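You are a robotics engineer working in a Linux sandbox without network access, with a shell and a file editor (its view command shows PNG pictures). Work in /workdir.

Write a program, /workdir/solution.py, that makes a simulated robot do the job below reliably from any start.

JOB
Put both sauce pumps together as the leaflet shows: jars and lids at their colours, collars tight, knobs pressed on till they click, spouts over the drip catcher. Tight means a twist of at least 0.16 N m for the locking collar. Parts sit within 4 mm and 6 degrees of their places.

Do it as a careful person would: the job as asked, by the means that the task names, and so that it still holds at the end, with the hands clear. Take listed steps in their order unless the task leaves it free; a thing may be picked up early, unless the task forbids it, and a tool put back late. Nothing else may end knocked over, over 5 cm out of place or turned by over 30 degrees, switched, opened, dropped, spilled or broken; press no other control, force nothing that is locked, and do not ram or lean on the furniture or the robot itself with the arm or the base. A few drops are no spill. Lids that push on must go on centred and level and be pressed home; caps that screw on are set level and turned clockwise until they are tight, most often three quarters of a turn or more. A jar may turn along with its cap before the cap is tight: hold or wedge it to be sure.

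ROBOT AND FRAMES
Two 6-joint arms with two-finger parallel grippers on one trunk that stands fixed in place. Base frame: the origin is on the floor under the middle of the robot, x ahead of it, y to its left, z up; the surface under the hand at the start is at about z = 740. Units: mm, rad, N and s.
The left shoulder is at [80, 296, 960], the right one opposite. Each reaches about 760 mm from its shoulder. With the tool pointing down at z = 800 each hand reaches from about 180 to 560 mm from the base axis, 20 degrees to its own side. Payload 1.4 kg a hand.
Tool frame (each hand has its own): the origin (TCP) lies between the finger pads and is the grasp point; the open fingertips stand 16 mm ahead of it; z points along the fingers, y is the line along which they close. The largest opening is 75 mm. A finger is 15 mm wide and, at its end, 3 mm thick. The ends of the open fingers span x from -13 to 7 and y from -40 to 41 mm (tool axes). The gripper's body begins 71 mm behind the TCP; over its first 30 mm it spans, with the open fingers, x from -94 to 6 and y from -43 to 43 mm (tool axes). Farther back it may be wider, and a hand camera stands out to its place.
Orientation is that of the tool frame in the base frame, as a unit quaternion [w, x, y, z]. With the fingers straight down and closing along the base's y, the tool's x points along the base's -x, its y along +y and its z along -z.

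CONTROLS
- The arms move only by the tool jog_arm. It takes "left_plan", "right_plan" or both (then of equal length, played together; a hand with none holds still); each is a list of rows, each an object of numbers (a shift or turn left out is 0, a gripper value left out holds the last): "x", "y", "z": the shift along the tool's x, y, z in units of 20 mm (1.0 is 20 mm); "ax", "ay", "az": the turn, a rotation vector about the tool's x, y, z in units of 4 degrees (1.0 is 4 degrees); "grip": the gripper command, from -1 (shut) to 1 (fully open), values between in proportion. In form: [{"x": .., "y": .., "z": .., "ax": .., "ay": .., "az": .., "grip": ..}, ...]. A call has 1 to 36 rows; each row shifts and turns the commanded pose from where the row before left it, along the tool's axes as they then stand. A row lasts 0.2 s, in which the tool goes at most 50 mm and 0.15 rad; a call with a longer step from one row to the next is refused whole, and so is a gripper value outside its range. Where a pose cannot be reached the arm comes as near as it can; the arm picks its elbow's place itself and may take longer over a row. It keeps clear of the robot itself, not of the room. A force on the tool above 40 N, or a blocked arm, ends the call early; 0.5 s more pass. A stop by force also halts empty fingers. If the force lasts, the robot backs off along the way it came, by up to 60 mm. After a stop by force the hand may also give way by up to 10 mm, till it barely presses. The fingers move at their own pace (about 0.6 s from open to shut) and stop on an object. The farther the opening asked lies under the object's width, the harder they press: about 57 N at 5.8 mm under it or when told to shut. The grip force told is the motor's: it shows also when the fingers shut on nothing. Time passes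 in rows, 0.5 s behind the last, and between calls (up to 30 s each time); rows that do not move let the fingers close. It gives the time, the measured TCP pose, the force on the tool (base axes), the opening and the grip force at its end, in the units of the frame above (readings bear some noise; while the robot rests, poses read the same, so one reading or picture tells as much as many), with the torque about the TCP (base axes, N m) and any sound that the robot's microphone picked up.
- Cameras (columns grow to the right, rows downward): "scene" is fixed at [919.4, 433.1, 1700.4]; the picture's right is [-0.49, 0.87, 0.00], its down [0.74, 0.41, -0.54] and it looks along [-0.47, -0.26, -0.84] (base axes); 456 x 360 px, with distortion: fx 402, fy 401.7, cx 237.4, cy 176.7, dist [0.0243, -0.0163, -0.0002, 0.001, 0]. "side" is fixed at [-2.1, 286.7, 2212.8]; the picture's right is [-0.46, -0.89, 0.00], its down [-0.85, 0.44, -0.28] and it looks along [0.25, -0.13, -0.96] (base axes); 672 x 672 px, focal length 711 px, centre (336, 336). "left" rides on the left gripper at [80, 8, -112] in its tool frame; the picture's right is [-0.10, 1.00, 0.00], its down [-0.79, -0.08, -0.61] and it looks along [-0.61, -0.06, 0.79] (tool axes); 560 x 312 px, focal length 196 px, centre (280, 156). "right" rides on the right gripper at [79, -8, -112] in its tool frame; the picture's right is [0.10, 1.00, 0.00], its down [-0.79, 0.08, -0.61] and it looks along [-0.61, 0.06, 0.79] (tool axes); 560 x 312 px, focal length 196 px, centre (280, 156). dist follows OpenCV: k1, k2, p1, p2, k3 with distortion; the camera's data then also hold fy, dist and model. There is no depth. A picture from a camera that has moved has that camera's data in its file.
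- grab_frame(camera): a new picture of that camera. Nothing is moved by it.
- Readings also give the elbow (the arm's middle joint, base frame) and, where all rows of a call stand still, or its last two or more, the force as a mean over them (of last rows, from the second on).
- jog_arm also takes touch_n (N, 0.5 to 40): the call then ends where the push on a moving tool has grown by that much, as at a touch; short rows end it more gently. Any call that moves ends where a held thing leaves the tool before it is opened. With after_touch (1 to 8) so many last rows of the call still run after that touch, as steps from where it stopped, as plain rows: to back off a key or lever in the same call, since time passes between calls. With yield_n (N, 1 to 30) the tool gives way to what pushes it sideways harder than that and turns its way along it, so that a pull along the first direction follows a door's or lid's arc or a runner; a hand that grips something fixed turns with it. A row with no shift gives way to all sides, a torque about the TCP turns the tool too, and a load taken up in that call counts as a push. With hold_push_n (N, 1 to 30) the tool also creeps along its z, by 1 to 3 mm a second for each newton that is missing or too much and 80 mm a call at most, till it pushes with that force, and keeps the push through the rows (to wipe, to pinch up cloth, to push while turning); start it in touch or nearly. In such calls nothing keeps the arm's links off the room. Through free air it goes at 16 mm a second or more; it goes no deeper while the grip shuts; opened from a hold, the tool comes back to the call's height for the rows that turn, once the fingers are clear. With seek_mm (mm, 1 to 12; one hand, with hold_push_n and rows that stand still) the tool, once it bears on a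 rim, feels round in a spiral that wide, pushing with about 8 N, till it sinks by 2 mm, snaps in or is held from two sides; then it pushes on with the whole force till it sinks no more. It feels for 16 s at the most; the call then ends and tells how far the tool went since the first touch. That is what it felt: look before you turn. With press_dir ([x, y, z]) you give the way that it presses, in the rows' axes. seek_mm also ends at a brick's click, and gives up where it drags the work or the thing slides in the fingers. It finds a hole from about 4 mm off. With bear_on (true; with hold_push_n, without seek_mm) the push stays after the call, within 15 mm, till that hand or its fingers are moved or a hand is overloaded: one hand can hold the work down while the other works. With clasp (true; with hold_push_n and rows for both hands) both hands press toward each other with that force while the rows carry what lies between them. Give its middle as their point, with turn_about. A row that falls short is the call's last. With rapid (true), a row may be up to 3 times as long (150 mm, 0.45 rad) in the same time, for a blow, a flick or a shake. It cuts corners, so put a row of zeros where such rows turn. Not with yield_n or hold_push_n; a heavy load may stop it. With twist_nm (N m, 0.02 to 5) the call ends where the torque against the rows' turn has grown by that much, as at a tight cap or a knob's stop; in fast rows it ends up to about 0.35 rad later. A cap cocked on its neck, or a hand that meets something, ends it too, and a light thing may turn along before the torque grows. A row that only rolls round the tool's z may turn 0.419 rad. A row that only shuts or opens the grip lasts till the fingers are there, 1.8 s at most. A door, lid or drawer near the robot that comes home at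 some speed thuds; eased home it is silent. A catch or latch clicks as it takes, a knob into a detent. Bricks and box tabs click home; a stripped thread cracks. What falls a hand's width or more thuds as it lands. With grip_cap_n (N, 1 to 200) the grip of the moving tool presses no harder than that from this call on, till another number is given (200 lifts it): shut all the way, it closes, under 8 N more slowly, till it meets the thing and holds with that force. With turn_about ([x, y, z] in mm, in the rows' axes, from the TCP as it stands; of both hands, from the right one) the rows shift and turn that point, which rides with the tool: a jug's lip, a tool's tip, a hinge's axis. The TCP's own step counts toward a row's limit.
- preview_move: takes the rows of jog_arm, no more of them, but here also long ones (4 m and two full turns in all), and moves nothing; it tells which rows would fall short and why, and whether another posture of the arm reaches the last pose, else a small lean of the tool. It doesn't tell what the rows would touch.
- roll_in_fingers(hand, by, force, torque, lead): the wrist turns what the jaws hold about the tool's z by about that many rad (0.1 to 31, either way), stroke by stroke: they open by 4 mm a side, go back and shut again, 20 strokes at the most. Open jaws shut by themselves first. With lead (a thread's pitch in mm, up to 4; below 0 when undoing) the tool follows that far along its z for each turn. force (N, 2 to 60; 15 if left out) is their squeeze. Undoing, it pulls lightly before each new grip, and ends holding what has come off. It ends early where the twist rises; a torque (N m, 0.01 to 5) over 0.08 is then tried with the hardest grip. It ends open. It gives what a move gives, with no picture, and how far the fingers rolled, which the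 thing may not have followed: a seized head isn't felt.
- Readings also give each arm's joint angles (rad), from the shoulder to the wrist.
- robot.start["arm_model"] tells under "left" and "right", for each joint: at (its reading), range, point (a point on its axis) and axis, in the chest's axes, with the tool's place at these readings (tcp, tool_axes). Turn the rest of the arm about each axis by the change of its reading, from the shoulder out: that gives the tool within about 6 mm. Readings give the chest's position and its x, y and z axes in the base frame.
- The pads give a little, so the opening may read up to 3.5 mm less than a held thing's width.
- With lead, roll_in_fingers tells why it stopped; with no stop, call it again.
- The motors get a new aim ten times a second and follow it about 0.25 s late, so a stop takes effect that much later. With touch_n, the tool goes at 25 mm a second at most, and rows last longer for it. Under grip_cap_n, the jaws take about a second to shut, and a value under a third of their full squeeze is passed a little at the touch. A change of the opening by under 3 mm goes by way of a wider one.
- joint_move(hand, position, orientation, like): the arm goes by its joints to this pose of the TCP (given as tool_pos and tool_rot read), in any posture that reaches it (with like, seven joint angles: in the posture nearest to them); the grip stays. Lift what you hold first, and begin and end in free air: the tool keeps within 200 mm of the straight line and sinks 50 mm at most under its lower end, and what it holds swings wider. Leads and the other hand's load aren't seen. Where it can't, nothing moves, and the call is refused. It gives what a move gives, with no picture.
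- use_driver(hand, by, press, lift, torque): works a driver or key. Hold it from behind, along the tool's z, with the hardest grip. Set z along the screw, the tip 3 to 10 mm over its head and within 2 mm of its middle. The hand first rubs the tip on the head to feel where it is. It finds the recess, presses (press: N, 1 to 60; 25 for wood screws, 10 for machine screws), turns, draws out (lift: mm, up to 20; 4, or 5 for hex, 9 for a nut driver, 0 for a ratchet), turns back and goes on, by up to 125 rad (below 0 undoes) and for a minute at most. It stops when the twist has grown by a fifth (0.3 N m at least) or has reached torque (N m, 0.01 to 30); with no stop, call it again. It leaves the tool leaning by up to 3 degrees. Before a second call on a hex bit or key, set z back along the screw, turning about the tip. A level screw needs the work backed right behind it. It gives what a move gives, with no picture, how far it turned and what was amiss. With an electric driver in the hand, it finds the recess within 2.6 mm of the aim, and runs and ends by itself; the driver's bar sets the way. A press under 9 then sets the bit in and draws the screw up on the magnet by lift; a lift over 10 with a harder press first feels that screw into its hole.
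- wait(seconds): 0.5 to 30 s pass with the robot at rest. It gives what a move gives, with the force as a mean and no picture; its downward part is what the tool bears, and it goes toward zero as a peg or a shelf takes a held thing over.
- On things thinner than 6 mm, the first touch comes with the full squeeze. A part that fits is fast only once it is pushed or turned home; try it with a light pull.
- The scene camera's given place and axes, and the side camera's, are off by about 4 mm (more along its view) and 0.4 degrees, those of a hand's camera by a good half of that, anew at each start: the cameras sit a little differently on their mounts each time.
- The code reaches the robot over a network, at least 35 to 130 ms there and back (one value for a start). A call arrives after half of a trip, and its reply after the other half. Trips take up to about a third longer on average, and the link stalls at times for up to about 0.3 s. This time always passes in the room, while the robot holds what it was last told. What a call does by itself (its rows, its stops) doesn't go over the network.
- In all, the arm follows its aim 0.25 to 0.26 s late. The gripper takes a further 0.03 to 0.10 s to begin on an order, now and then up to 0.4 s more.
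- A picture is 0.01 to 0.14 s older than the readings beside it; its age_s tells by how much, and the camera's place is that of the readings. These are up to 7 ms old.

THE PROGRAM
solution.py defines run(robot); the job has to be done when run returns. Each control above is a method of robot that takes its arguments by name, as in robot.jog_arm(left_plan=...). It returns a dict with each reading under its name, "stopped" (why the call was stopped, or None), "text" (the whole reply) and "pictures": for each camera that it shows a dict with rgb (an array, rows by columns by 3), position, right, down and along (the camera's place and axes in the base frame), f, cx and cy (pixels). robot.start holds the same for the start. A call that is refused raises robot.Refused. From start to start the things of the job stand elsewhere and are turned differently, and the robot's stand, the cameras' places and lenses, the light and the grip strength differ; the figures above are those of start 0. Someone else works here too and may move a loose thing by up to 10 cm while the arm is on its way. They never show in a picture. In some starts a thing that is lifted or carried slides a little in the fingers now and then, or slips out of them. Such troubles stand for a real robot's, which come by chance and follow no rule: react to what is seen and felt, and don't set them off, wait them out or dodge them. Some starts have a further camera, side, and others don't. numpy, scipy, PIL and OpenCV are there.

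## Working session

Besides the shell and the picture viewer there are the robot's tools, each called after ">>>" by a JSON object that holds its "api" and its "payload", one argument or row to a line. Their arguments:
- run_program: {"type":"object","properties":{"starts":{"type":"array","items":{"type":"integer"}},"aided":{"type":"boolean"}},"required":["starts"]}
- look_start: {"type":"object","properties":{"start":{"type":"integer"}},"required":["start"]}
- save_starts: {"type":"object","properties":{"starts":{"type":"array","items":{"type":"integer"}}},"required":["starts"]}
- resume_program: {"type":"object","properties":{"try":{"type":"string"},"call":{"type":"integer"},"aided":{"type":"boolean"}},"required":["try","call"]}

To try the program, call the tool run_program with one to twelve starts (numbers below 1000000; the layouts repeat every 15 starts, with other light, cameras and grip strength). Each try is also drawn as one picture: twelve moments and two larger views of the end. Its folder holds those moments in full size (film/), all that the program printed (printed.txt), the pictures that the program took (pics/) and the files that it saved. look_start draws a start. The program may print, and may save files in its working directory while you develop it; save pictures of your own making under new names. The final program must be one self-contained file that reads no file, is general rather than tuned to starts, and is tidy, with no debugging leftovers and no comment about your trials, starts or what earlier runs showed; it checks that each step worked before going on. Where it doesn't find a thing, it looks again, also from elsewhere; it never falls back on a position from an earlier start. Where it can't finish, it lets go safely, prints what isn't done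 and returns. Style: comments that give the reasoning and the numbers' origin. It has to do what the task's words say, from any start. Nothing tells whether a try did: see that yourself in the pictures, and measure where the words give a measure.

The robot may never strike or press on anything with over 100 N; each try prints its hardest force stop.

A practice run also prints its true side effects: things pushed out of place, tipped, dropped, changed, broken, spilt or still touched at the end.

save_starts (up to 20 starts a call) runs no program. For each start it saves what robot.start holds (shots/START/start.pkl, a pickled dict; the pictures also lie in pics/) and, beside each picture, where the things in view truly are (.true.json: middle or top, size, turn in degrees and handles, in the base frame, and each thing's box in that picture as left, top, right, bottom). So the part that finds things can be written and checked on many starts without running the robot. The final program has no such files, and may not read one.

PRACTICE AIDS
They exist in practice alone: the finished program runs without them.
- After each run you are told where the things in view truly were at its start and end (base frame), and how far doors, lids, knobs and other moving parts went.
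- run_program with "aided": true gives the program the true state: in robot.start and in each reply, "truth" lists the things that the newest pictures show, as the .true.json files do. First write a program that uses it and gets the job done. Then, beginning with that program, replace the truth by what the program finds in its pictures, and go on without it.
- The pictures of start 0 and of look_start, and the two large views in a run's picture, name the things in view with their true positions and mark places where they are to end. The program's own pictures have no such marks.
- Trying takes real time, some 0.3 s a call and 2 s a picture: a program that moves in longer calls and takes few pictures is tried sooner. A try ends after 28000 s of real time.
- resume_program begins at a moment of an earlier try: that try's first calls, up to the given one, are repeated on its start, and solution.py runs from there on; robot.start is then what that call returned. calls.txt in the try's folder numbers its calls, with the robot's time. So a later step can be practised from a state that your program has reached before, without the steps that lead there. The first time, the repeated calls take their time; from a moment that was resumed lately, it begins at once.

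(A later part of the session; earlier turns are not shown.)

```bash
cd /workdir; cat src/plan.py src/seats.py
```

```text
# ---------------------------------------------------------------- planning

BACK = 55.0  # mm by which the hand stands back along its fingers before a grip and after letting go
PLATE = np.array([prism(-140, 0, 300, 900, 0, 845)])  # the robot's own foot plate, with the room that it keeps from it
HANDS_APART = 24.0  # mm that the robot keeps between its hands
TOUCH = 2.7  # mm of their room that the fingertips may give up to the ground: they may just touch it
LOOSE = 8.0  # mm by which the fingers open to let go
RELAY_COST = 1.5  # setting a part down on the way is rated like a tilt of 55 degrees


def placed(T, points):
    """Points with their room in a fourth column, carried by the pose T."""
    return np.column_stack([apply(T, points[:, :3]), points[:, 3]])


def link_points(hand, T):
    """Points along the forearm and the wrist, with their room."""
    joints = forward(hand, inverse(hand, T))[1]
    p = np.vstack([spread(joints[2], joints[3], 40), spread(joints[3], joints[4], 25)])
    return np.column_stack([p, np.full(len(p), 55.0)])


def apart(a, b):
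    """The least room between two sets of points, beyond their own."""
    squares = (a[:, :3] ** 2).sum(1)[:, None] + (b[:, :3] ** 2).sum(1) - 2 * a[:, :3] @ b[:, :3].T
    return (np.sqrt(np.maximum(squares, 0)) - a[:, 3:] - b[:, 3]).min()


def tilt_of(poses):
    """Degrees between the fingers and straight down."""
    return np.degrees(np.arccos(np.clip(-poses[..., 2, 2], -1, 1)))


def awkwardness(hand, tools):
    """A cost that grows as the joints near their stops; endless where the poses are out of reach."""
    room = joint_room(inverse(hand, tools))
    return np.where(room < 0.03, np.inf, 14 * np.maximum(0.3 - room, 0) ** 2)


class Place:
    """Poses in which a part may be taken or left, each with a cost, and how far the part goes straight up from them."""

    def __init__(self, poses, rise, costs=0.0, upright=False):
        self.poses, self.rise, self.upright = np.array(poses), rise, upright
        self.costs = np.zeros(len(poses)) + costs


class Leg:
    """One hand's share of a part's way: it takes the part with one of its kind's grips, and leaves it at the goal or
    there passes it to the hand of the onward leg. The turns are those that leave the part as it is."""

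    def __init__(self, hand, thing, grips, number):
        self.hand, self.thing, self.number = hand, thing, number
        self.grip, self.width, self.opening = grips.tools[number], grips.widths[number], grips.openings[number]
        self.first_turn = self.last_turn = LEVEL
        self.rise, self.goal, self.final, self.onward, self.cost = 0.0, None, False, None, 0.0


class Stances:
    """The cost of every way for one hand to hold a part at a place, by pose, grip and turn of the part. Reach and
    ground are rated for all at once; the room among the things is checked only for those that come into question."""

    def __init__(self, planner, hand, thing, place, taking, chosen=None):
        self.planner, self.hand, self.thing, self.place, self.taking = planner, hand, thing, place, taking
        grips = self.grips = planner.grips[thing.name]
        self.cost = np.full((len(place.poses), len(grips.tools), len(grips.turns)), np.inf, np.float32)
        chosen = np.arange(len(grips.tools)) if chosen is None else chosen
        relative = grips.turns @ grips.tools[chosen, None]
        for k, pose in enumerate(place.poses):
            tools = pose @ relative
            tilt = tilt_of(tools)
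            lowest = (tools[..., 2, :3] @ HAND_CORNERS[:, :3].T - HAND_CORNERS[:, 3]).min(-1) + tools[..., 2, 3]
            ok = (tilt < (4 if place.upright else 70)) & (lowest > TABLE - TOUCH)
            ok[ok] = lowest[ok] > planner.world.ground(tools[ok][:, :2, 3]) - TOUCH
            if ok.any():
                ends = np.array([tools[ok]] * 3)
                ends[1, :, 2, 3] += place.rise
                ends[2, :, :3, 3] -= BACK * ends[2, :, :3, 2]
                cost = np.full(ok.shape, np.inf)
                cost[ok] = awkwardness(hand, ends).max(0) + (tilt[ok] / 45) ** 2 + place.costs[k]
                self.cost[k, chosen] = cost
        for failed_hand, failed, penalty in thing.failures if taking else ():  # what has failed is not soon tried again
            if failed_hand == hand:
                self.cost += penalty * (np.abs(grips.tools[:, :3, 2] - failed[:3, 2]).max(1) < 0.1)[:, None]
        self.best = self.cost.min(2)
        self.checked = {}  # with the opening that has room

    def turn(self, k, grip):
        return self.grips.turns[self.cost[k, grip].argmin()]

    def crowding(self, clouds):
        """A cost for too little room."""
        free, ground = self.planner.room(np.vstack(clouds), [self.thing])
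        return np.inf if min(free, ground + TOUCH) < 0 else (max(8 - free, 0) / 8) ** 2 + 0.2 * max(-ground, 0)

    def confirm(self, k, grip):
        """Whether the best turn for this pose and grip has been checked already; if not, that is done now."""
        index = k, grip, self.cost[k, grip].argmin()
        if index in self.checked:
            return True
        self.checked[index] = None
        T, width = self.place.poses[k] @ self.turn(k, grip) @ self.grips.tools[grip], self.grips.widths[grip]
        shut = hand_points(max(width - 2, 0))
        carrying = [placed(shifted(T, UP * up), shut) for up in np.linspace(0, self.place.rise, 2 + int(self.place.rise / 30))]
        cost = self.crowding(carrying + [link_points(self.hand, T)])
        if np.isfinite(cost):
            # A part is taken with the fingers well open, or else as narrow as they are for letting go.
            choices = [(self.grips.openings[grip], 0.0), (width + LOOSE + 1, 0.7)] if self.taking else [(width + LOOSE, 0.0)]
            options = [(max(cost, self.crowding([placed(T @ lifted(-back), hand_points(opening)) for back in (0, 20, BACK)])) + extra,
                        opening) for opening, extra in choices]
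            cost, self.checked[index] = min(options)
        self.cost[index] += cost
        self.best[k, grip] = self.cost[k, grip].min()
        return False

    def best_grips(self, most, among):
        """The cheapest grips that have room; the others are dropped."""
        found = []
        for _ in range(12 * most):
            cost = np.where(among, self.best + self.grips.costs, np.inf)
            cost[:, found] = np.inf
            k, grip = np.unravel_index(cost.argmin(), cost.shape)
            if len(found) == most or np.isinf(cost[k, grip]):
                break
            if self.confirm(k, grip):
                found.append(grip)
        self.cost[:, np.setdiff1d(np.arange(len(self.grips.costs)), found)] = np.inf
        self.best = self.cost.min(2)
        return np.array(found, int)

    def begin(self, grip):
        leg = Leg(self.hand, self.thing, self.grips, grip)
        leg.first_turn, leg.rise, leg.opening = self.turn(0, grip), self.place.rise, self.checked[0, grip, self.cost[0, grip].argmin()]
        return leg

    def end(self, leg, k, cost, final):
        leg.goal, leg.last_turn, leg.cost, leg.final = self.place.poses[k], self.turn(k, leg.number), cost, final
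        return leg


class Handover:
    """The cost, for each grip of one hand, of passing the part to the other hand in mid-air, which then puts it in
    place. It stands in for the first hand's Stances at the goal."""

    MEETINGS = np.array([frame((x, 0, 1010), rot_z(a) @ rot_x(b) @ rot_z(c)) for x in (310, 380)
                         for a in range(0, 360, 20) for b in range(0, 181, 15) for c in range(0, 360, 20)])

    def __init__(self, hand, taker):
        self.hand, self.taker, self.grips, self.ways = hand, taker, taker.grips, {}
        self.takes = taker.best_grips(5, True)
        self.costs = [RELAY_COST + taker.best[0, g] + self.grips.costs[g] + self.effort(taker.hand, g) for g in self.takes]
        self.best = np.full((1, len(self.grips.tools)), np.min(self.costs, initial=np.inf) + 2.0)

    def effort(self, hand, grip):
        """For each meeting pose, what it costs the hand to be there, and to come or go along its fingers."""
        tools = self.MEETINGS @ self.grips.tools[grip]
        return np.maximum(awkwardness(hand, tools), awkwardness(hand, tools @ lifted(-BACK))) + (tilt_of(tools) / 70) ** 2

    def swept(self, grip, opening):
        return np.vstack([placed(self.grips.tools[grip] @ lifted(-back), hand_points(opening)[::2]) for back in (0, BACK)])

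    def confirm(self, k, grip):
        if grip in self.ways:
            return True
        grips, taker = self.grips, self.taker
        self.ways[grip], self.best[0, grip] = None, np.inf
        giving, effort = self.swept(grip, grips.widths[grip] + LOOSE), None
        for take, costs in zip(self.takes, self.costs):
            taking = self.swept(take, grips.openings[take])
            room = apart(giving, taking) - HANDS_APART
            if room < 0:
                continue
            effort = self.effort(self.hand, grip) if effort is None else effort
            total = costs + effort + (max(10 - room, 0) / 8) ** 2
            for m in np.argsort(total)[:6]:
                if total[m] < self.best[0, grip]:
                    M = self.MEETINGS[m]
                    one, other = [np.vstack([placed(M, points), link_points(hand, M @ grips.tools[g])])
                                  for points, hand, g in ((giving, self.hand, grip), (taking, taker.hand, take))]
                    if apart(one, other) > HANDS_APART and taker.planner.room(np.vstack([one, other]), [taker.thing])[0] > 25:
                        self.ways[grip], self.best[0, grip] = (M, take), total[m]
        return False

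    def best_grips(self, most, among):
        return np.flatnonzero(among)

    def end(self, leg, k, cost, final):
        leg.goal, take = self.ways[leg.number]
        leg.cost, leg.onward = cost, self.taker.end(Leg(self.taker.hand, leg.thing, self.grips, take), 0, cost, final)
        return leg


class Planner:
    """Chooses hands, grips and ways."""

    def __init__(self, world):
        self.world, self.grips = world, all_grips()
        self.kept_free = []  # poses of the stand on its way, where nothing may be set down

    def room(self, points, but=()):
        """The least room that the points have, beyond their own, from the things and from the ground."""
        p, own = points[:, :3], points[:, 3]
        low, high = (p - own[:, None]).min(0), (p + own[:, None]).max(0)
        free = min(30.0, (prism_distance(PLATE, p) - own).min() + 4) if low[0] < 200 else 30.0
        for thing in self.world.things:
            shape, middle = thing.shape, apply(thing.T, thing.shape.middle)
            if thing in but or thing.holder or np.maximum(low - middle, middle - high).max() > shape.radius + free:
                continue
            q = apply(inv(thing.T), p)
            near = np.maximum(shape.low - q, q - shape.high).max(1) - own < free
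            if near.any():
                distance = prism_distance(shape.solid[1:], q[near]) if thing.kind.tint == 'green' else shape.distance(q[near])
                free = min(free, (distance - own[near]).min())
        return free, (p[:, 2] - own - self.world.ground(p[:, :2])).min()

    def raised(self, hand, T, height):
        """The tool pose taken up to that height, and drawn in as far as the arm then needs; None if that is no help."""
        T = shifted(T, UP * max(height - T[2, 3], 0))
        inward = unit((arm_base(hand) - T[:3, 3]) * [1, 1, 0])
        for back in range(0, 300, 10):
            if joint_room(inverse(hand, shifted(T, inward * back))) > 0.025:
                return shifted(T, inward * back)
        return None

    def route(self, arm, goal, opening):
        """True tool poses, one to a row, along the lowest way to the goal that keeps 20 mm of room. Close to its
        ends it need have no more room than they have."""
        points, other = hand_points(max(opening, arm.width))[::2], self.world.other(arm)
        if arm.held:
            cloud = arm.held.kind.cloud[::3]
            points = np.vstack([points, placed(arm.held.T, np.column_stack([cloud, np.ones(len(cloud))]))])
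        standing = np.vstack([placed(other.pose(), hand_points(other.width)[::2]), link_points(other.hand, other.pose())])

        def room(T):
            moving = np.vstack([placed(T, points), link_points(arm.hand, T)])
            return min(*self.room(moving), 30 if other.parked else apart(moving, standing) - HANDS_APART)

        start, options = arm.pose(), []
        ends = [(T, room(T)) for T in (start, goal)]
        heights = [0] + list(min(start[2, 3], goal[2, 3]) + np.arange(25, 330, 30))
        for height in heights:
            stops = [start] + [self.raised(arm.hand, T, height) for T in (start, goal)] + [goal]
            if any(T is None for T in stops):
                continue
            path = [T for A, B in zip(stops, stops[1:]) for T in swing(arm.hand, A, B)]
            worst = 0.0
            for T in (between(A, B, part) for A, B in zip([start] + path, path) for part in (0.5, 1)):
                needed = min([20] + [there - 2 + 0.15 * length(gap(end, T)) for end, there in ends])
                worst = min(worst, room(T) - needed)
                if worst < -20:
                    break
            if worst == 0:
                return path
            options.append((worst, len(options), path))
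        if not options or max(options)[0] < -12:
            raise Trouble(f'the {arm.hand} arm finds no way')
        return max(options)[2]

    def spots(self, thing, rests):
        """Free level places between and on the mats, where the part can be set down in one of the rests."""
        world, kind = self.world, thing.kind
        small, large = [mat.T for mat in world.mats()]
        cells = np.mgrid[180:620:30.0, small[1, 3] - 120:large[1, 3] + 121:30.0].reshape(2, -1).T
        cells = cells[np.abs(cells[:, 0] - (small[0, 3] + large[0, 3]) / 2) < 150]
        cells = np.vstack([cells, apply(thing.pose(), thing.shape.middle)[:2]])
        poses, costs = [], []
        for rest, period in rests:
            rest = shifted(rest, -apply(rest, thing.shape.middle) * [1, 1, 0])
            # Its footprint, as a few points that have room enough to cover it.
            foot = apply(rest, kind.cloud)
            half = np.abs(foot[:, :2]).max(0)
            along = np.eye(3)[half.argmax()] * (half.max() - 0.7 * half.min())
            for xy in cells:
                z = world.ground(xy[None])[0]
                for yaw in range(0, 360 if period else 1, 30):
                    middles = [(*xy, z + 12)] + np.linspace(-1, 1, 3)[:, None] * (rot_z(yaw) @ along)
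                    rim = (middles[:, None, :2] + (half.min() + 8) * np.array([(1, 1), (1, -1), (-1, 1), (-1, -1)])).reshape(-1, 2)
                    if np.ptp(world.ground(rim)) or not world.on_table(rim - [25, 0]).all() or any(
                            STAND.distance(apply(inv(T), middles * [1, 1, 0] + [0, 0, TABLE + 3])).min() < half.min() + 45 for T in self.kept_free):
                        continue
                    free = self.room(np.column_stack([middles, np.full(3, half.min() + 6)]), [thing])[0]
                    if free > 8:
                        poses.append(frame((*xy, z), rot_z(yaw)) @ rest)
                        costs.append((30 - free) / 50)
                    elif free < -half.max():
                        break
        return Place(poses, 20.0, costs)

    def leg(self, thing, start, goal):
        """The first leg of the cheapest way to bring the part from start to goal: at once, by way of a free spot or,
        where it has to be turned over, from hand to hand. None if there is none."""
        first, last = [[Stances(self, hand, thing, place, place is start) for hand in SIDE] for place in (start, goal)]
        best = self.cheapest(first, last, True)
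        if not best and (thing.name == 'spout' or tilt_of(start.poses[0]) < 135):
            last = [Handover(hand, taker) for hand, taker in zip(SIDE, last[::-1])]
            best = self.cheapest(first, last, True)
            return best or self.relay(thing, first, last, np.inf)
        if best and best.cost < RELAY_COST + 0.5:
            return best
        return self.relay(thing, first, last, best.cost if best else np.inf) or best

    def aside(self, thing, start):
        """A leg that brings the part to any free spot."""
        spots = self.spots(thing, thing.kind.set_down + thing.kind.topples)
        first = [Stances(self, hand, thing, start, True) for hand in SIDE]
        return self.cheapest(first, [Stances(self, a.hand, thing, spots, False, a.best_grips(30, True)) for a in first], False)

    def put_back(self, leg):
        """Gives the leg of a part in the hand a free spot for its goal."""
        thing = leg.thing
        last = Stances(self, leg.hand, thing, self.spots(thing, thing.kind.set_down + thing.kind.topples), False, [leg.number])
        while np.isfinite(last.best).any():
            k = last.best[:, leg.number].argmin()
            if last.confirm(k, leg.number):
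                return last.end(leg, k, 0, False)
        return None

    def relay(self, thing, first, last, limit):
        spots, grips = self.spots(thing, thing.kind.set_down), self.grips[thing.name]
        middle = [Stances(self, a.hand, thing, spots, True, np.union1d(a.best_grips(40, grips.grounded), b.best_grips(40, grips.grounded)))
                  for a, b in zip(first, last)]
        for _ in range(1500 if len(spots.poses) else 0):
            # By hand, spot and grip: getting there, and getting on from there.
            there, on = [np.array([m.best + (end.best[0] + grips.costs) for m, end in zip(middle, ends)]) for ends in (first, last)]
            total = there.min((0, 2)) + on.min((0, 2)) + RELAY_COST
            k = total.argmin()
            if total[k] >= limit:
                break
            (a, grip), (b, next_grip) = [np.unravel_index(c[:, k].argmin(), c[:, k].shape) for c in (there, on)]
            if last[b].confirm(0, next_grip) and all([first[a].confirm(0, grip), middle[a].confirm(k, grip), middle[b].confirm(k, next_grip)]):
                return middle[a].end(first[a].begin(grip), k, total[k], False)
        return None

    @staticmethod
    def cheapest(first, last, final):
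        for _ in range(800):
            total = np.array([a.best + b.best + a.grips.costs for a, b in zip(first, last)])
            if not np.isfinite(total).any():
                break
            h, k, grip = np.unravel_index(total.argmin(), total.shape)
            if first[h].confirm(0, grip) and last[h].confirm(k, grip):
                return last[h].end(first[h].begin(grip), k, total[h, k, grip], final)
        return None


# ---------------------------------------------------------------- where each part belongs

class Seat:
    """A part's place in the frame of its parent. The part is let go at the pose local, to which it comes straight
    down from entry mm higher, and ends drop mm lower. It has play mm of room to each side."""

    def __init__(self, parent, local, entry, play, drop=0.0, upright=False):
        self.parent, self.local, self.entry, self.play, self.drop, self.upright = parent, local, entry, play, drop, upright

    def place(self):
        return Place([self.parent.T @ self.local], self.entry + 15, upright=self.upright)


def in_barrel(z):
    return frame((0, BARREL_Y, z))


def seat_for(name, parent, colour):
    return {'jar': lambda: Seat(parent, frame((-POCKET_X if colour == 'red' else POCKET_X, POCKET_Y, POCKET_FLOOR)), 42, 1.5),
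            'catcher': lambda: Seat(parent, frame((0, TRAY_Y, TRAY_FLOOR)), 6, 2.5),
            'body': lambda: Seat(parent, lifted(3), 82, 1.2),
            'lid': lambda: Seat(parent, lifted(82), 22, 0.6),
            'ball': lambda: Seat(parent, in_barrel(115.5), 0, 3.0, drop=100.5),
            'spring': lambda: Seat(parent, in_barrel(108), 18.5, 0.6, drop=60.5),
            'plunger': lambda: Seat(parent, in_barrel(70.5), 33.5, 0.4),
            'collar': lambda: Seat(parent, in_barrel(96), 62, 0.6, upright=True),
            'knob': lambda: Seat(parent, lifted(78), 11, 0.4),
            'spout': lambda: Seat(parent, frame((0, RISER_Y, 68.3)), 24, 0.4)}[name.split()[-1]]()


def stand_site(world):
    """Where the stand is best worked on, and the parts in its way. A collar can only be screwed on with the fingers
    straight down, which the left arm manages up to 430 mm from its axis; the nearer the right arm is as well, the
    fewer small parts have to be passed over. So the stand is drawn along the gap between the mats."""
    stand = world.named('stand')[0]
    loose = [t for t in world.things if t.name not in FIXED + ('stand',) and not t.parent]
    corners = np.array([(x, y, 0) for x in (-95, 95) for y in (-93.5, 93.5)])
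    rim = np.vstack([spread(corners[a], corners[b], 20) for a, b in ((0, 1), (1, 3), (3, 2), (2, 0))] + [corners])
    options = []
    for shift in np.mgrid[-250:60:10.0, -100:101:10.0, 0:1].reshape(3, -1).T:
        T = shifted(stand.T, shift)
        edge = apply(T, rim * 1.09)[:, :2]
        if shift.any() and (world.ground(edge).max() > TABLE or not world.on_table(edge + [5, 0]).all() or edge[:, 0].min() < 185):
            continue
        barrels = apply(T, [(s * POCKET_X, POCKET_Y + BARREL_Y, 0) for s in (-1, 1)])
        left, right = [np.linalg.norm((barrels - arm_base(hand))[:, :2], axis=1).max() for hand in SIDE]
        options.append(((max(left - 420, 0) / 30) ** 2 + (max(right - 450, 0) / 150) ** 2 + 0.5 * shift.any(), T))
    best = (np.inf,)
    for cost, T in sorted(options, key=lambda o: o[0]):
        if cost < best[0]:
            way = [between(stand.T, T, part) for part in (0.2, 0.4, 0.6, 0.8, 1)]
            near = [t for t in loose if np.linalg.norm(t.T[:2, 3] - way[2][:2, 3]) < 400 and (T != stand.T).any()]
            room = {t: min(STAND.distance(apply(inv(U) @ t.T, t.kind.cloud[::4])).min() for U in way) for t in near}
            now = {t: STAND.distance(apply(inv(stand.T) @ t.T, t.kind.cloud[::4])).min() for t in near}
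            in_way = [t for t in near if room[t] < min(22, now[t] - 1)]
            best = min(best, (cost + 0.7 * len(in_way), T, in_way), key=lambda o: o[0])
    return best[1:]
```

```bash
cd /workdir; cat src/skills.py
```

```text
# ---------------------------------------------------------------- what a hand does

def tool_at(hand, bearing, radius, height, tilt, roll=0):
    """A tool pose by its bearing (outward) and distance from the arm's axis, its tilt away from it, and its roll."""
    R = rot_z(bearing * SIDE[hand])
    return frame(arm_base(hand) * [1, 1, 0] + R @ [radius, 0, height], R @ rot_y(-tilt) @ rot_z(roll * SIDE[hand]) @ DOWN)


PARKED = (20, 270, 980, 0, 0)
# Views that between them show all of the table that the arms reach, from above anything that stands on it.
SURVEY = {'left': [(-30, 300, 960, -10, 0), (-25, 400, 960, 10, 10), (10, 430, 960, 15, -10), (35, 420, 960, 10, 10),
                   (45, 300, 960, -12, -15), (5, 290, 960, -12, 0), (-45, 380, 950, 0, -50), PARKED],
          'right': [(-35, 300, 950, -12, 0), (-45, 400, 950, 0, 20), (-25, 420, 950, 10, 0), (0, 420, 950, 10, -10),
                    (10, 290, 950, -12, 0), (-10, 360, 930, 0, 60), (-55, 400, 950, 8, -30), PARKED]}


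class Worker:
    """Picks parts up, carries them and puts them in place, looking before each step and checking after it."""

    def __init__(self, robot):
        self.world = World(robot)
        self.planner = Planner(self.world)
        self.surveys = 0

    def move(self, arm, T, opening=None):
        if not arm.sure:
            arm.resync()
        arm.parked = False
        path = self.planner.route(arm, T, opening or 0)
        if path:
            arm.follow(path, opening, still=1)

    def park(self, arm):
        if not arm.parked:
            self.move(arm, tool_at(arm.hand, *PARKED))
            arm.parked = True

    def travel(self, arm, T, opening=None):
        """The other arm is parked first, unless it is holding a part out."""
        other = self.world.other(arm)
        if not other.held:
            self.park(other)
        self.move(arm, T, opening)

    def survey(self):
        """Looks over the table and finds what is not accounted for. The views differ from one survey to the next, and
        an arm that has just missed something adds its close view of the spot."""
        world, random = self.world, np.random.default_rng(self.surveys)
        world.forget_pictures()
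        for arm in world.arms.values():
            if self.surveys and not arm.parked:
                world.look(arm)
        for hand, arm in world.arms.items():
            for view in SURVEY[hand]:
                T = tool_at(hand, *(view + min(self.surveys, 1) * random.uniform(-1, 1, 5) * [8, 20, 0, 6, 20]))
                while T is not None and self.planner.room(placed(T, hand_points(0)))[0] < 25:
                    T = self.planner.raised(hand, T, T[2, 3] + 15)
                if T is not None and awkwardness(hand, T) < np.inf:
                    self.travel(arm, T, 0)
                    world.look(arm)
        self.surveys += 1
        Finder(world).find_all()
        world.forget_pictures()

    def see(self, arm, *things):
        """Takes a picture and fits the things in it, along with the nearest mat, which tells how the hand leans."""
        world = self.world
        picture = world.look(arm)
        mat = min(world.mats(), key=lambda m: np.linalg.norm(m.T[:3, 3] - arm.pose()[:3, 3]))
        fits = world.study(picture, {mat: 0, **dict.fromkeys(things)})
        world.forget_pictures()
        return fits

    def locate(self, arm, thing):
        """Makes sure that a loose thing still lies where it is thought to."""
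        if not self.see(arm, thing)[thing].good:
            raise Lost(thing)

    def reach_for(self, leg, doubt):
        """Brings the open fingers round the part, whose pose is first put in doubt by that covariance."""
        world, thing = self.world, leg.thing
        arm, planned, hold_ = world.arms[leg.hand], thing.T, leg.first_turn @ leg.grip
        arm.sure = False  # small errors of the reckoned command add up, so each job starts from a known one
        self.travel(arm, thing.T @ hold_ @ lifted(-BACK), leg.opening)
        world.loosen(thing, doubt)
        self.locate(arm, thing)
        change = gap(planned @ hold_, thing.T @ hold_)
        note('change', change)
        if not world.other(arm).held and (np.linalg.norm(change[:3]) > 7 or np.linalg.norm(change[3:]) > 0.12):
            raise Trouble(f'the {thing.name} lies otherwise than planned for')
        try:
            arm.go(thing.T @ hold_ @ lifted(-35), thing.T @ hold_, pace=12)
            note('at', arm.miss(thing.T @ hold_))
            fit = self.see(arm, thing)[thing]
            if fit.count > 25 and fit.score < 0.7 * thing.kind.least_score:
                raise Lost(thing)
            note('seen', arm.miss(thing.T @ hold_))
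            arm.settle(thing.T @ hold_, np.array([1.5, 1.5, 1.2]))
            note('settled', arm.miss(thing.T @ hold_))
        except Trouble:
            thing.failures.append((leg.hand, leg.grip, 1.0))
            self.back_off(arm)
            raise
        return arm

    def grasp(self, leg, doubt):
        world, thing = self.world, leg.thing
        arm = self.reach_for(leg, doubt)
        arm.set_grip(0)
        note('width', arm.width, leg.width, arm.reply[arm.hand + '_grip_force'])
        if not max(leg.width - 5, 0.8) < arm.width < leg.width + 3:
            thing.failures.append((leg.hand, leg.grip, 1.0))
            arm.set_grip(leg.opening)
            self.back_off(arm)
            raise Lost(thing)
        # The pads have drawn the part to their middle.
        held = inv(arm.pose()) @ thing.T @ leg.first_turn
        world.put(thing, shifted(held, -Y_AXIS * (held @ leg.grip)[1, 3]), variances(0, 0), arm)
        arm.gripped = arm.width
        self.allow_slide(thing, 1.2, 2.0)
        return arm

    def pick(self, leg):
        thing = leg.thing
        arm = self.grasp(leg, self.world.resting(thing.kind, thing.T, 2.5, 2.5))
        arm.go(shifted(arm.pose(), UP * leg.rise), pace=10)
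        self.check_held(arm)
        note('in hand', gap(leg.grip, inv(thing.T)))
        return arm

    def pass_over(self, giver, leg):
        """Holds the part out for the other hand, which looks for it and takes it like any other."""
        world, thing = self.world, leg.thing
        self.travel(giver, leg.goal @ inv(thing.T))
        self.allow_slide(thing, 0.5, 1.0)
        self.check_held(giver)
        held = thing.T
        world.offer(thing)
        try:
            taker = self.grasp(leg.onward, variances(2.5, 1.5))
        except Trouble as trouble:
            world.put(thing, held, variances(1, 2), giver)
            raise Trouble(f'the {thing.name} was not passed over: {trouble}')
        giver.held = None
        self.let_go(giver)
        self.allow_slide(thing, 1.5, 3.0)
        self.park(giver)
        self.check_held(taker)
        note('in hand', gap(leg.onward.grip, inv(thing.T)))
        return taker

    def allow_slide(self, thing, mm, deg):
        """A held part may have slid along the pads and turned between them."""
        A = adjoint(inv(thing.T))
        self.world.loosen(thing, A @ variances([mm, 0.3 * mm, mm], [0.5 * deg, deg, 0.5 * deg]) @ A.T)

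    def check_held(self, arm, *things):
        """Finds how the held part sits in the fingers. Of a ball too little shows, but the jaws' width tells."""
        thing = arm.held
        if arm.empty():
            raise Trouble(f'the {thing.name} slipped out')
        fits = self.see(arm, thing, *things)
        if not fits[thing].good and fits[thing].count > 25:
            self.allow_slide(thing, 5, 12)
            if not self.see(arm, thing)[thing].good:
                raise Trouble(f'the {thing.name} has shifted in the fingers')

    def back_off(self, arm):
        arm.go(arm.pose() @ lifted(-BACK), pace=14, touching=not arm.sure)

    def let_go(self, arm):
        arm.set_grip(min(arm.width + 3 + LOOSE, 75))
        self.back_off(arm)

    def set_down(self, arm, leg, checked=True):
        world, thing, goal = self.world, leg.thing, leg.goal @ leg.last_turn
        self.travel(arm, shifted(goal, UP * 20) @ inv(thing.T))
        if checked:
            self.allow_slide(thing, 0.5, 1.0)
            self.check_held(arm)
        tool = goal @ inv(thing.T)
        arm.go(shifted(tool, UP * 6), pace=8)
        arm.go(shifted(tool, -UP * 1.5), pace=3, still=2, touching=True)
        note('down', arm.miss(tool))
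        rest = shifted(leg.goal, (arm.pose() @ thing.T - goal)[:3, 3] * [1, 1, 0])
        world.put(thing, rest, world.resting(thing.kind, rest, 2, 2))
        thing.failures, thing.rise = [], LIFT
        self.let_go(arm)
        self.locate(arm, thing)

    def around(self, part):
        """The stand, and what shows of the part's pump; all of these may have been shifted within their play."""
        world, top = self.world, part
        while top.parent and top.parent.parent:
            top = top.parent
        stand = top.parent or top
        shown = [t for t in world.family(top) if t.name not in ('ball', 'spring')] if top.parent else []
        world.loosen(stand, variances([0.7, 0.7, 0.05], [0.02, 0.02, 0.3]))
        for thing in shown:
            world.loosen(thing, variances([0.7, 0.7, 0.2], 0.3))
        return [stand] + shown

    def enter(self, arm, leg, seat):
        """Leads the held part down into its seat. Where it stays up on a rim, the hand circles till it drops in."""
        thing, bias = leg.thing, np.zeros(3)

        def tool(height):
            return shifted(seat.parent.T @ seat.local @ leg.last_turn, UP * height + bias) @ inv(thing.T)

        def foot():
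            return apply(thing.T @ inv(leg.last_turn), UP * thing.shape.low[2])

        def miss(height=0):
            return arm.miss(tool(height), foot())

        def look():
            self.allow_slide(thing, 0.4, 0.7)
            self.check_held(arm, *self.around(seat.parent))

        def sink(height, pace):
            arm.go(tool(height), pace=pace, touching=True)
            note('sank', height, miss(height), arm.force)
            for wide in (4, 6, 9, 0):
                if miss(max(height, -1))[2] < 5:
                    return True
                if wide:
                    arm.circle(wide, -0.8 * miss(height) * [1, 1, 0])
                    note('circled', miss(height), arm.force)
            return False

        self.travel(arm, tool(seat.entry + 15))
        look()
        # A picture tells least along the line of sight, so further tries are made a little nearer and farther.
        for farther in (0, 2, -2, 4, -4):
            bias = farther * unit((arm.pose() @ arm.mount.T)[:3, 2] * [1, 1, 0])
            arm.go(tool(seat.entry + 5), pace=5)
            look()
            arm.settle(tool(seat.entry + 4), np.array([0.9, 0.9, 4]) * max(1, seat.play / 1.2), foot(), 3)
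            note('over', miss(seat.entry))
            arm.heard.clear()
            heights = sorted({max(seat.entry - depth, -4) for depth in (9, 18, 999)}, reverse=True)
            if all(sink(height, pace) for height, pace in zip(heights, (3, 5, 7))):
                if thing.name == 'spout':
                    arm.press(thing.T[:3, 3], 9)
                if thing.name != 'knob' or arm.press(thing.T[:3, 3], 30, {'snap', 'click'}):
                    return
            arm.go(tool(seat.entry + 15), pace=8)
        raise Trouble(f'the {thing.name} would not go in')

    def insert(self, arm, leg, seat):
        """Puts the held part in its seat, lets go and looks how it sits."""
        world, thing = self.world, leg.thing
        self.enter(arm, leg, seat)
        world.tie(thing, seat.parent, lifted(-seat.drop) @ seat.local, variances([seat.play, seat.play, 3.0], 1.5))
        thing.failures, thing.rise = [], seat.entry + 15
        self.let_go(arm)
        fit = self.see(arm, *self.around(seat.parent), thing)[thing]
        off = gap(seat.parent.T @ seat.local, thing.T)
        note('SITS', fit.score, fit.count, off, arm.heard)

    def stroke(self, hand, body):
        """The tool poses of the longest clockwise stroke that the wrist and the other pump's rod allow."""
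        own = self.world.family(body.parent)
        hub = apply(body.T, (0, BARREL_Y, 114))
        ahead = math.degrees(math.atan2(*(hub - arm_base(hand))[1::-1]))
        runs = [[]]
        for yaw in np.arange(ahead + 120, ahead - 121, -6):
            T = frame(hub, rot_z(yaw) @ DOWN)
            if joint_room(inverse(hand, T)) > 0.06 and self.planner.room(placed(shifted(T, -UP * 4), hand_points(54)), own)[0] > 3:
                runs[-1].append(T)
            else:
                runs.append([])
        return max(runs, key=len)

    def screw(self, collar):
        """Turns a collar clockwise, stroke by stroke, till it is tight. It runs freely at under 0.1 N m, so a twist of
        0.4 N m leaves more than the 0.16 asked for beyond the wrist's friction."""
        world, body, turned = self.world, collar.parent, 0
        arm = max(world.arms.values(), key=lambda a: len(self.stroke(a.hand, body)))
        stroke = self.stroke(arm.hand, body)
        if len(stroke) < 4:
            raise Trouble('there is no room to turn the collar')
        self.travel(arm, shifted(stroke[0], UP * 62), 54)
        self.see(arm, *self.around(body))
        try:
            arm.go(self.stroke(arm.hand, body)[0], pace=12)
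            while not collar.tight and turned < 2000:
                self.see(arm, *self.around(body))
                stroke = self.stroke(arm.hand, body)
                note('regrip', arm.miss(stroke[0]), len(stroke), 'collar', (inv(body.T) @ collar.T)[:3, 3])
                arm.settle(stroke[0], np.array([2, 2, 2]))
                arm.set_grip(0, 35)
                start = arm.pose()
                stopped = arm.follow([shifted(T, (start - stroke[0])[:3, 3] * [0.5, 0.5, 1] - UP) for T in stroke[1:]],
                                     still=1, touching=True, twist_nm=0.2)
                turned += math.degrees(gap(start, arm.pose())[5]) % 360
                note('turned', round(turned), arm.twist(), arm.width, arm.force)
                world.loosen(collar, variances([0, 0, 1.0], 0))
                for _ in range(12 if stopped else 0):
                    arm.run(arm.rows_to([arm.aim @ frame(R=rot_z(1.4))] * 2))
                    note('tighten', arm.twist(), arm.q[5], arm.reply[arm.hand + '_grip_force'])
                    if arm.twist() > 0.4:
                        collar.tight = True
                        break
                arm.set_grip(54)
                if not collar.tight:
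                    here = min(range(len(stroke)), key=lambda k: length(gap(stroke[k], arm.pose())))
                    arm.follow(stroke[here::-1], still=1)
        finally:
            self.let_go(arm)
        self.see(arm, *self.around(body))
        note('COLLAR', turned, (inv(body.T) @ collar.T)[:3, 3])
        if not collar.tight:
            raise Trouble('the collar does not get tight')

    def bring(self, thing, seat):
        """Takes the part one leg nearer to its seat, or with no seat out of the stand's way."""
        start = Place([thing.T], thing.rise)
        leg = self.planner.leg(thing, start, seat.place()) if seat else self.planner.aside(thing, start)
        if leg is None:
            raise Lost(thing, f'no way was found to move the {thing.name}')
        note('LEG', thing.name, thing.T[:3, 3], leg.hand, leg.final, bool(leg.onward), round(leg.cost, 1), leg.width)
        self.legs = {leg.hand: leg}
        arm = self.pick(leg)
        if leg.onward:
            arm, leg = self.pass_over(arm, leg), leg.onward
            self.legs[leg.hand] = leg
        if leg.final:
            self.insert(arm, leg, seat)
        else:
            self.set_down(arm, leg)

    def free_hands(self):
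        """After a mishap: what is still held is set down on a free spot, and what has slipped out is given up for lost."""
        for arm in self.world.arms.values():
            thing = arm.held
            if thing and arm.empty():
                self.world.put(thing, thing.pose(), variances(0, 0))
                raise Lost(thing, f'the {thing.name} was dropped')
            if thing:
                leg = self.planner.put_back(self.legs[arm.hand])
                if leg is None:
                    raise Trouble(f'there is no room to set the {thing.name} down')
                self.set_down(arm, leg, False)

    def draw_stand(self, goal):
        """The stand is too heavy to carry, so the hand takes a little of its weight and slides it."""
        world, stand = self.world, self.world.named('stand')[0]
        leg = self.planner.leg(stand, Place([stand.T], 0.0), Place([goal], 0.0))
        if leg is None or not leg.final:
            return
        arm = self.reach_for(leg, world.resting(stand.kind, stand.T, 2.5, 2.5))
        arm.set_grip(0)
        held, way = inv(arm.pose()) @ stand.T, goal[:3, 3] - stand.T[:3, 3]
        tool = shifted(arm.pose(), way)
        try:
            arm.go(shifted(arm.pose(), UP * 8), shifted(tool, UP * 8 + 8 * unit(way)), pace=10)
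            note('drawn', arm.miss(tool), arm.force)
            arm.go(shifted(arm.pose(), -UP * 1))
        finally:
            T = arm.pose() @ held
            T = frame((*T[:2, 3], TABLE), rot_z(math.degrees(math.atan2(T[1, 0], T[0, 0]))))
            world.put(stand, T, world.resting(stand.kind, T, 3, 2))
            self.let_go(arm)
        self.locate(arm, stand)
        note('stand', gap(goal, stand.T))
```

```bash
cd /workdir; cat src/job.py src/dev.py; cat view/truth.txt | head -50
```

```text
# ---------------------------------------------------------------- the job

class Job(Worker):
    """Works down the leaflet. What is to be done next is always read from how things stand, so that after a mishap
    the hands are freed, the table is looked over if need be, and the work simply goes on."""

    def __init__(self, robot):
        super().__init__(robot)
        self.in_doubt, self.sited = True, False

    def to_do(self):
        """The leaflet's steps that are still open, as a part's name, its pump's colour and its parent, if that is in place."""
        def on(parent, name):
            return next((t for t in self.world.named(name) if parent and t.parent is parent), None)

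        stand = next(iter(self.world.named('stand')), None)
        steps = [] if on(stand, 'catcher') else [('catcher', '', stand)]
        for part in ('jar', 'body', 'lid', 'ball', 'spring', 'plunger', 'collar', 'knob', 'spout'):
            for colour in ('red', 'yellow'):
                jar = on(stand, colour + ' jar')
                body = on(jar, 'body')
                name = f'{colour} {part}' if part in ('jar', 'lid') else part
                parent = {'jar': stand, 'body': jar, 'knob': on(body, 'plunger')}.get(part, body)
                if not on(parent, name) or part == 'collar' and not on(parent, name).tight:
                    steps.append((name, colour, parent))
        return steps

    def site_stand(self, stand):
        goal, in_way = stand_site(self.world)
        if in_way:
            self.planner.kept_free = [between(stand.T, goal, k / 3) for k in range(4)]
            return self.bring(in_way[0], None)
        self.planner.kept_free = []
        if (goal != stand.T).any():
            self.draw_stand(goal)
        self.sited = True

    def advance(self):
        self.free_hands()
        if self.in_doubt:
            self.survey()
            self.in_doubt = False
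            return
        name, colour, parent = self.to_do()[0]
        parts = [t for t in self.world.named(name) if t.parent in (None, parent)]
        if not parts or not parent:
            self.in_doubt = True
            raise Trouble(f'no {name if parent else "stand"} is to be seen')
        if not self.sited:
            return self.site_stand(parent)
        seat = seat_for(name, parent, colour)
        part = min(parts, key=lambda t: (not t.parent, np.linalg.norm((t.T - parent.T @ seat.local)[:2, 3])))
        if part.parent:
            self.screw(part)
        else:
            self.bring(part, seat)

    def do(self):
        mishaps = []
        for _ in range(120):
            if not self.to_do() or len(mishaps) > 20:
                break
            try:
                self.advance()
            except Trouble as trouble:
                note('TROUBLE', trouble)
                mishaps.append(str(trouble))
                if isinstance(trouble, Lost):
                    self.world.lose(trouble.thing)
                    self.in_doubt = True
            mark(self)
        for arm in self.world.arms.values():
            self.park(arm)
        if self.to_do():
            print('Not done:', ', '.join(f'{name} ({colour})' if colour else name for name, colour, _ in self.to_do()) + ';', mishaps[-1])


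def run(robot):
    Job(robot).do()


# ---------------------------------------------------------------- development only
import os, sys, pickle, time, glob, json, traceback, io
np.set_printoptions(precision=1, suppress=True, linewidth=200)
cv2.setNumThreads(1)
CONF = json.load(open('/workdir/dev.json'))
LOG = open('log.txt', 'w', buffering=1)
START = int(os.getcwd().split('start')[-1].split('_')[0]) if 'start' in os.getcwd() else -1
T0 = time.time()
class Proxy:
    def __init__(s, robot, n=0): s.r, s.n, s.start, s.Refused, s.t, s.truth = robot, n, robot.start, robot.Refused, robot.start.get('time_s', 0), None
    def __getattr__(s, name):
        f = getattr(s.r, name)
        def call(**k):
            if s.n > CONF.get('calls', 1300) or time.time() - T0 > 60 * CONF.get('minutes', 30): os._exit(0) if s.n > 2500 else None; s.n += 1; raise Stop
            r = f(**k); s.n += 1; s.t = r.get('time_s', s.t)
            if r.get('truth'): s.truth = r['truth']
            extra = {a: b for a, b in r.items() if not a.startswith(('left_', 'right_', 'chest')) and a not in ('text', 'pictures', 'truth', 'time_s') and b and name != 'grab_frame' and 'allow a turn' not in a and a != 'stops so far'}
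            if extra: note('   <<', name, str({a: b for a, b in extra.items() if not a.startswith('stopped in')}).replace('; the commanded pose is now the measured one', ''))
            return r
        return call
def fmt(v):
    if isinstance(v, np.floating): v = float(v)
    if isinstance(v, np.ndarray) and v.shape == (6,): return f'{v[:3]}{np.degrees(v[3:])}'
    return f'{v:.2f}' if isinstance(v, float) else str(v)
def note(*a): print(f'{PX.n:4d} {PX.t:4.0f}', *map(fmt, a), file=LOG)
def trace(*a):
    if CONF.get('trace', 1): note('      ~', *a)
class Save(pickle.Pickler):
    def persistent_id(s, o):
        if isinstance(o, type) and globals().get(o.__name__) is o: return ('class', o.__name__)
        if isinstance(o, Kind): return ('kind', o.name)
        if isinstance(o, Shape): return ('shape', next(k.name for k in KINDS.values() if k.shape is o))
        if isinstance(o, Proxy): return ('robot', 0)
        if isinstance(o, dict) and 'red jar' in o and isinstance(o['red jar'], Grips): return ('grips', 0)
        if isinstance(o, dict) and 'text' in o: return ('reply', 0)
class Load(pickle.Unpickler):
    def persistent_load(s, p):
        k, n = p
        return globals()[n] if k == 'class' else KINDS[n] if k == 'kind' else KINDS[n].shape if k == 'shape' else PX if k == 'robot' else all_grips() if k == 'grips' else {}
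class Stop(BaseException): pass
def mark(job):
    Save(open(f'state_{PX.n}.pkl', 'wb')).dump(job)
    placed_ = [t.name for t in job.world.things if t.parent]
    note('MARK', len(placed_), 'cpu', round(time.process_time()))
    if job.sited and len(placed_) >= CONF.get('stop', 99): raise Stop
SHOTS = []
_study = World.study
def study(self, picture, things=None):
    fits = _study(self, picture, things)
    if len(self.pictures) == 1:
        note('   fit', ' '.join(f"{t.name}:{f.score:.2f}/{f.count:.0f}" + (f"/s{f.surprise:.1f}" if f.count else '') + ('' if f.good else '!') for t, f in fits.items()))
        os.makedirs('looks', exist_ok=True)
        uv = [(np.vstack([e.uv for e, _ in f.seen]).astype(np.float16), f.found.astype(np.float16)) for f in fits.values() if f.count]
        pickle.dump(dict(rgb=picture.rgb, uv=uv, T=picture.T, hand=picture.arm.hand, width=picture.arm.width, mount=picture.arm.mount.T, truth=PX.truth,
                         things=[(t.name, self.in_camera(picture, t), bool(t.holder), t in fits) for t in self.things]), open(f'looks/{PX.n}.pkl', 'wb'))
    return fits
World.study = study
_follow = Arm.follow
LAGS = open('lags.txt', 'w', buffering=1) if 'start' in os.getcwd() else None
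def follow(self, path, *a, **k):
    q0, l0 = self.q.copy(), self.lag.copy()
    Q = [self.joints_for(T) for T in path[-3:]]
    r = _follow(self, path, *a, **k)
    print(json.dumps(dict(n=PX.n, hand=self.hand, held=bool(self.held), rows=len(path), q0=q0.tolist(), l0=l0.tolist(), goal=[q.tolist() for q in Q], q=self.q.tolist(), lag=self.lag.tolist())), file=LAGS)
    return r
Arm.follow = follow
def run(robot):
    global PX
    resume = CONF.get('resume') if robot.start.get('time_s', 0) > 0 else None
    PX = Proxy(robot, resume[1] if resume else 0)
    try:
        if resume:
            job = Load(open(f'/workdir/runs/{resume[0]}/state_{resume[1]}.pkl', 'rb')).load()
            if 'surveys' not in job.__dict__:
                job.surveys, job.in_doubt = 1, False
                for arm in job.world.arms.values(): arm.heard, arm.parked, arm.gripped = set(), job.out is not arm, 0
                for t in job.world.things: t.failures, t.rise, t.tight = [], LIFT, bool(t.parent)
        else: job = Job(PX)
        if CONF.get('script'): exec(open(CONF['script']).read(), globals(), dict(job=job))
        else: job.do()
    except Stop: pass
    except Exception as e:
        note(traceback.format_exc()[-1500:]); print(repr(e))
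    import resource
    note('END cpu', round(time.process_time()), 'MB', resource.getrusage(resource.RUSAGE_SELF).ru_maxrss // 1024)
== start 0
   drip catcher [278, 525, 756] [160.0, 50.0, 18.0] 87 12 [740, 772] 
   pump body [542, 435, 800] [46.0, 96.0, 104.0] 87 0 [748, 852] 
   pump body [596, 551, 799] [46.0, 96.0, 104.0] -44 8 [740, 857] 
   pump plunger [550, -75, 792] [21.0, 21.0, 89.0] -90 0 [748, 837] 
   pump plunger [550, -5, 792] [21.0, 21.0, 89.0] -90 0 [748, 837] 
   pump spout [468, -153, 756] [18.0, 80.0, 68.0] -76 95 [744, 769] 
   pump spout [588, -263, 748] [18.0, 80.0, 68.0] 105 95 [736, 761] 
   pump spring [364, 69, 750] [21.0, 21.0, 45.0] -178 90 [737, 763] 
   pump spring [661, -107, 762] [21.0, 21.0, 45.0] -80 0 [740, 785] 
   pump stand [486, 165, 766] [190.0, 187.0, 52.0] -90 0 [740, 792] 
   red jar lid [370, 349, 764] [56.0, 106.0, 9.0] -86 0 [760, 769] 
   red sauce jar [419, 478, 790] [54.0, 104.0, 85.0] -86 0 [748, 833] 
   valve ball [331, 99, 747] [14.0, 14.0, 14.0] -24 0 [740, 754] 
   valve ball [479, -95, 755] [14.0, 14.0, 14.0] 65 0 [748, 762] 
   yellow jar lid [513, 359, 764] [56.0, 106.0, 9.0] -86 0 [760, 769] 
   yellow sauce jar [413, 569, 790] [54.0, 104.0, 85.0] -86 0 [748, 833] 
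== start 1
   drip catcher [377, 505, 757]  -90 0 [748, 766] 
   pump body [620, 633, 797]  38 6 [740, 854] 
   pump body [671, 499, 796]  -4 15 [739, 852] 
   pump plunger [600, -75, 792]  -90 0 [748, 837] 
   pump plunger [600, -5, 792]  -90 0 [748, 837] 
   pump spout [566, -183, 756]  14 95 [744, 769] 
   pump spout [616, -327, 748]  175 95 [736, 761] 
   pump spring [360, 152, 762]  -72 0 [740, 785] 
   pump spring [495, -90, 770]  102 0 [748, 793] 
   pump stand [558, 174, 766]  -89 0 [740, 792] 
   red jar lid [420, 345, 764]  -90 0 [760, 769] 
   red sauce jar [489, 528, 790]  -19 0 [748, 833] 
   valve ball [365, 114, 747]  -93 0 [740, 754] 
   valve ball [467, -23, 755]  -2 0 [748, 762] 
   yellow jar lid [563, 345, 764]  -90 0 [760, 769] 
   yellow sauce jar [485, 676, 782]  142 0 [740, 825] 
== start 2
   drip catcher [277, 505, 757]  -90 0 [748, 766] 
   pump body [490, 655, 792]  -79 0 [740, 844] 
   pump body [609, 470, 792]  -20 0 [740, 844] 
   pump plunger [500, -75, 792]  -90 0 [748, 837] 
   pump plunger [500, -5, 792]  -90 0 [748, 837] 
   pump spout [580, -342, 748]  50 95 [736, 761] 
   pump spout [661, -211, 748]  -14 95 [736, 761] 
   pump spring [245, 73, 750]  -7 90 [737, 763] 
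   pump spring [302, 62, 750]  -176 90 [737, 763] 
   pump stand [432, 181, 766]  -87 0 [740, 792] 
   red jar lid [320, 345, 764]  -90 0 [760, 769] 
   red sauce jar [365, 505, 790]  -162 0 [748, 833] 
   valve ball [280, 85, 747]  26 29 [736, 758] 
   valve ball [326, -313, 747]  97 0 [740, 754] 
   yellow jar lid [463, 345, 764]  -90 0 [760, 769] 
```

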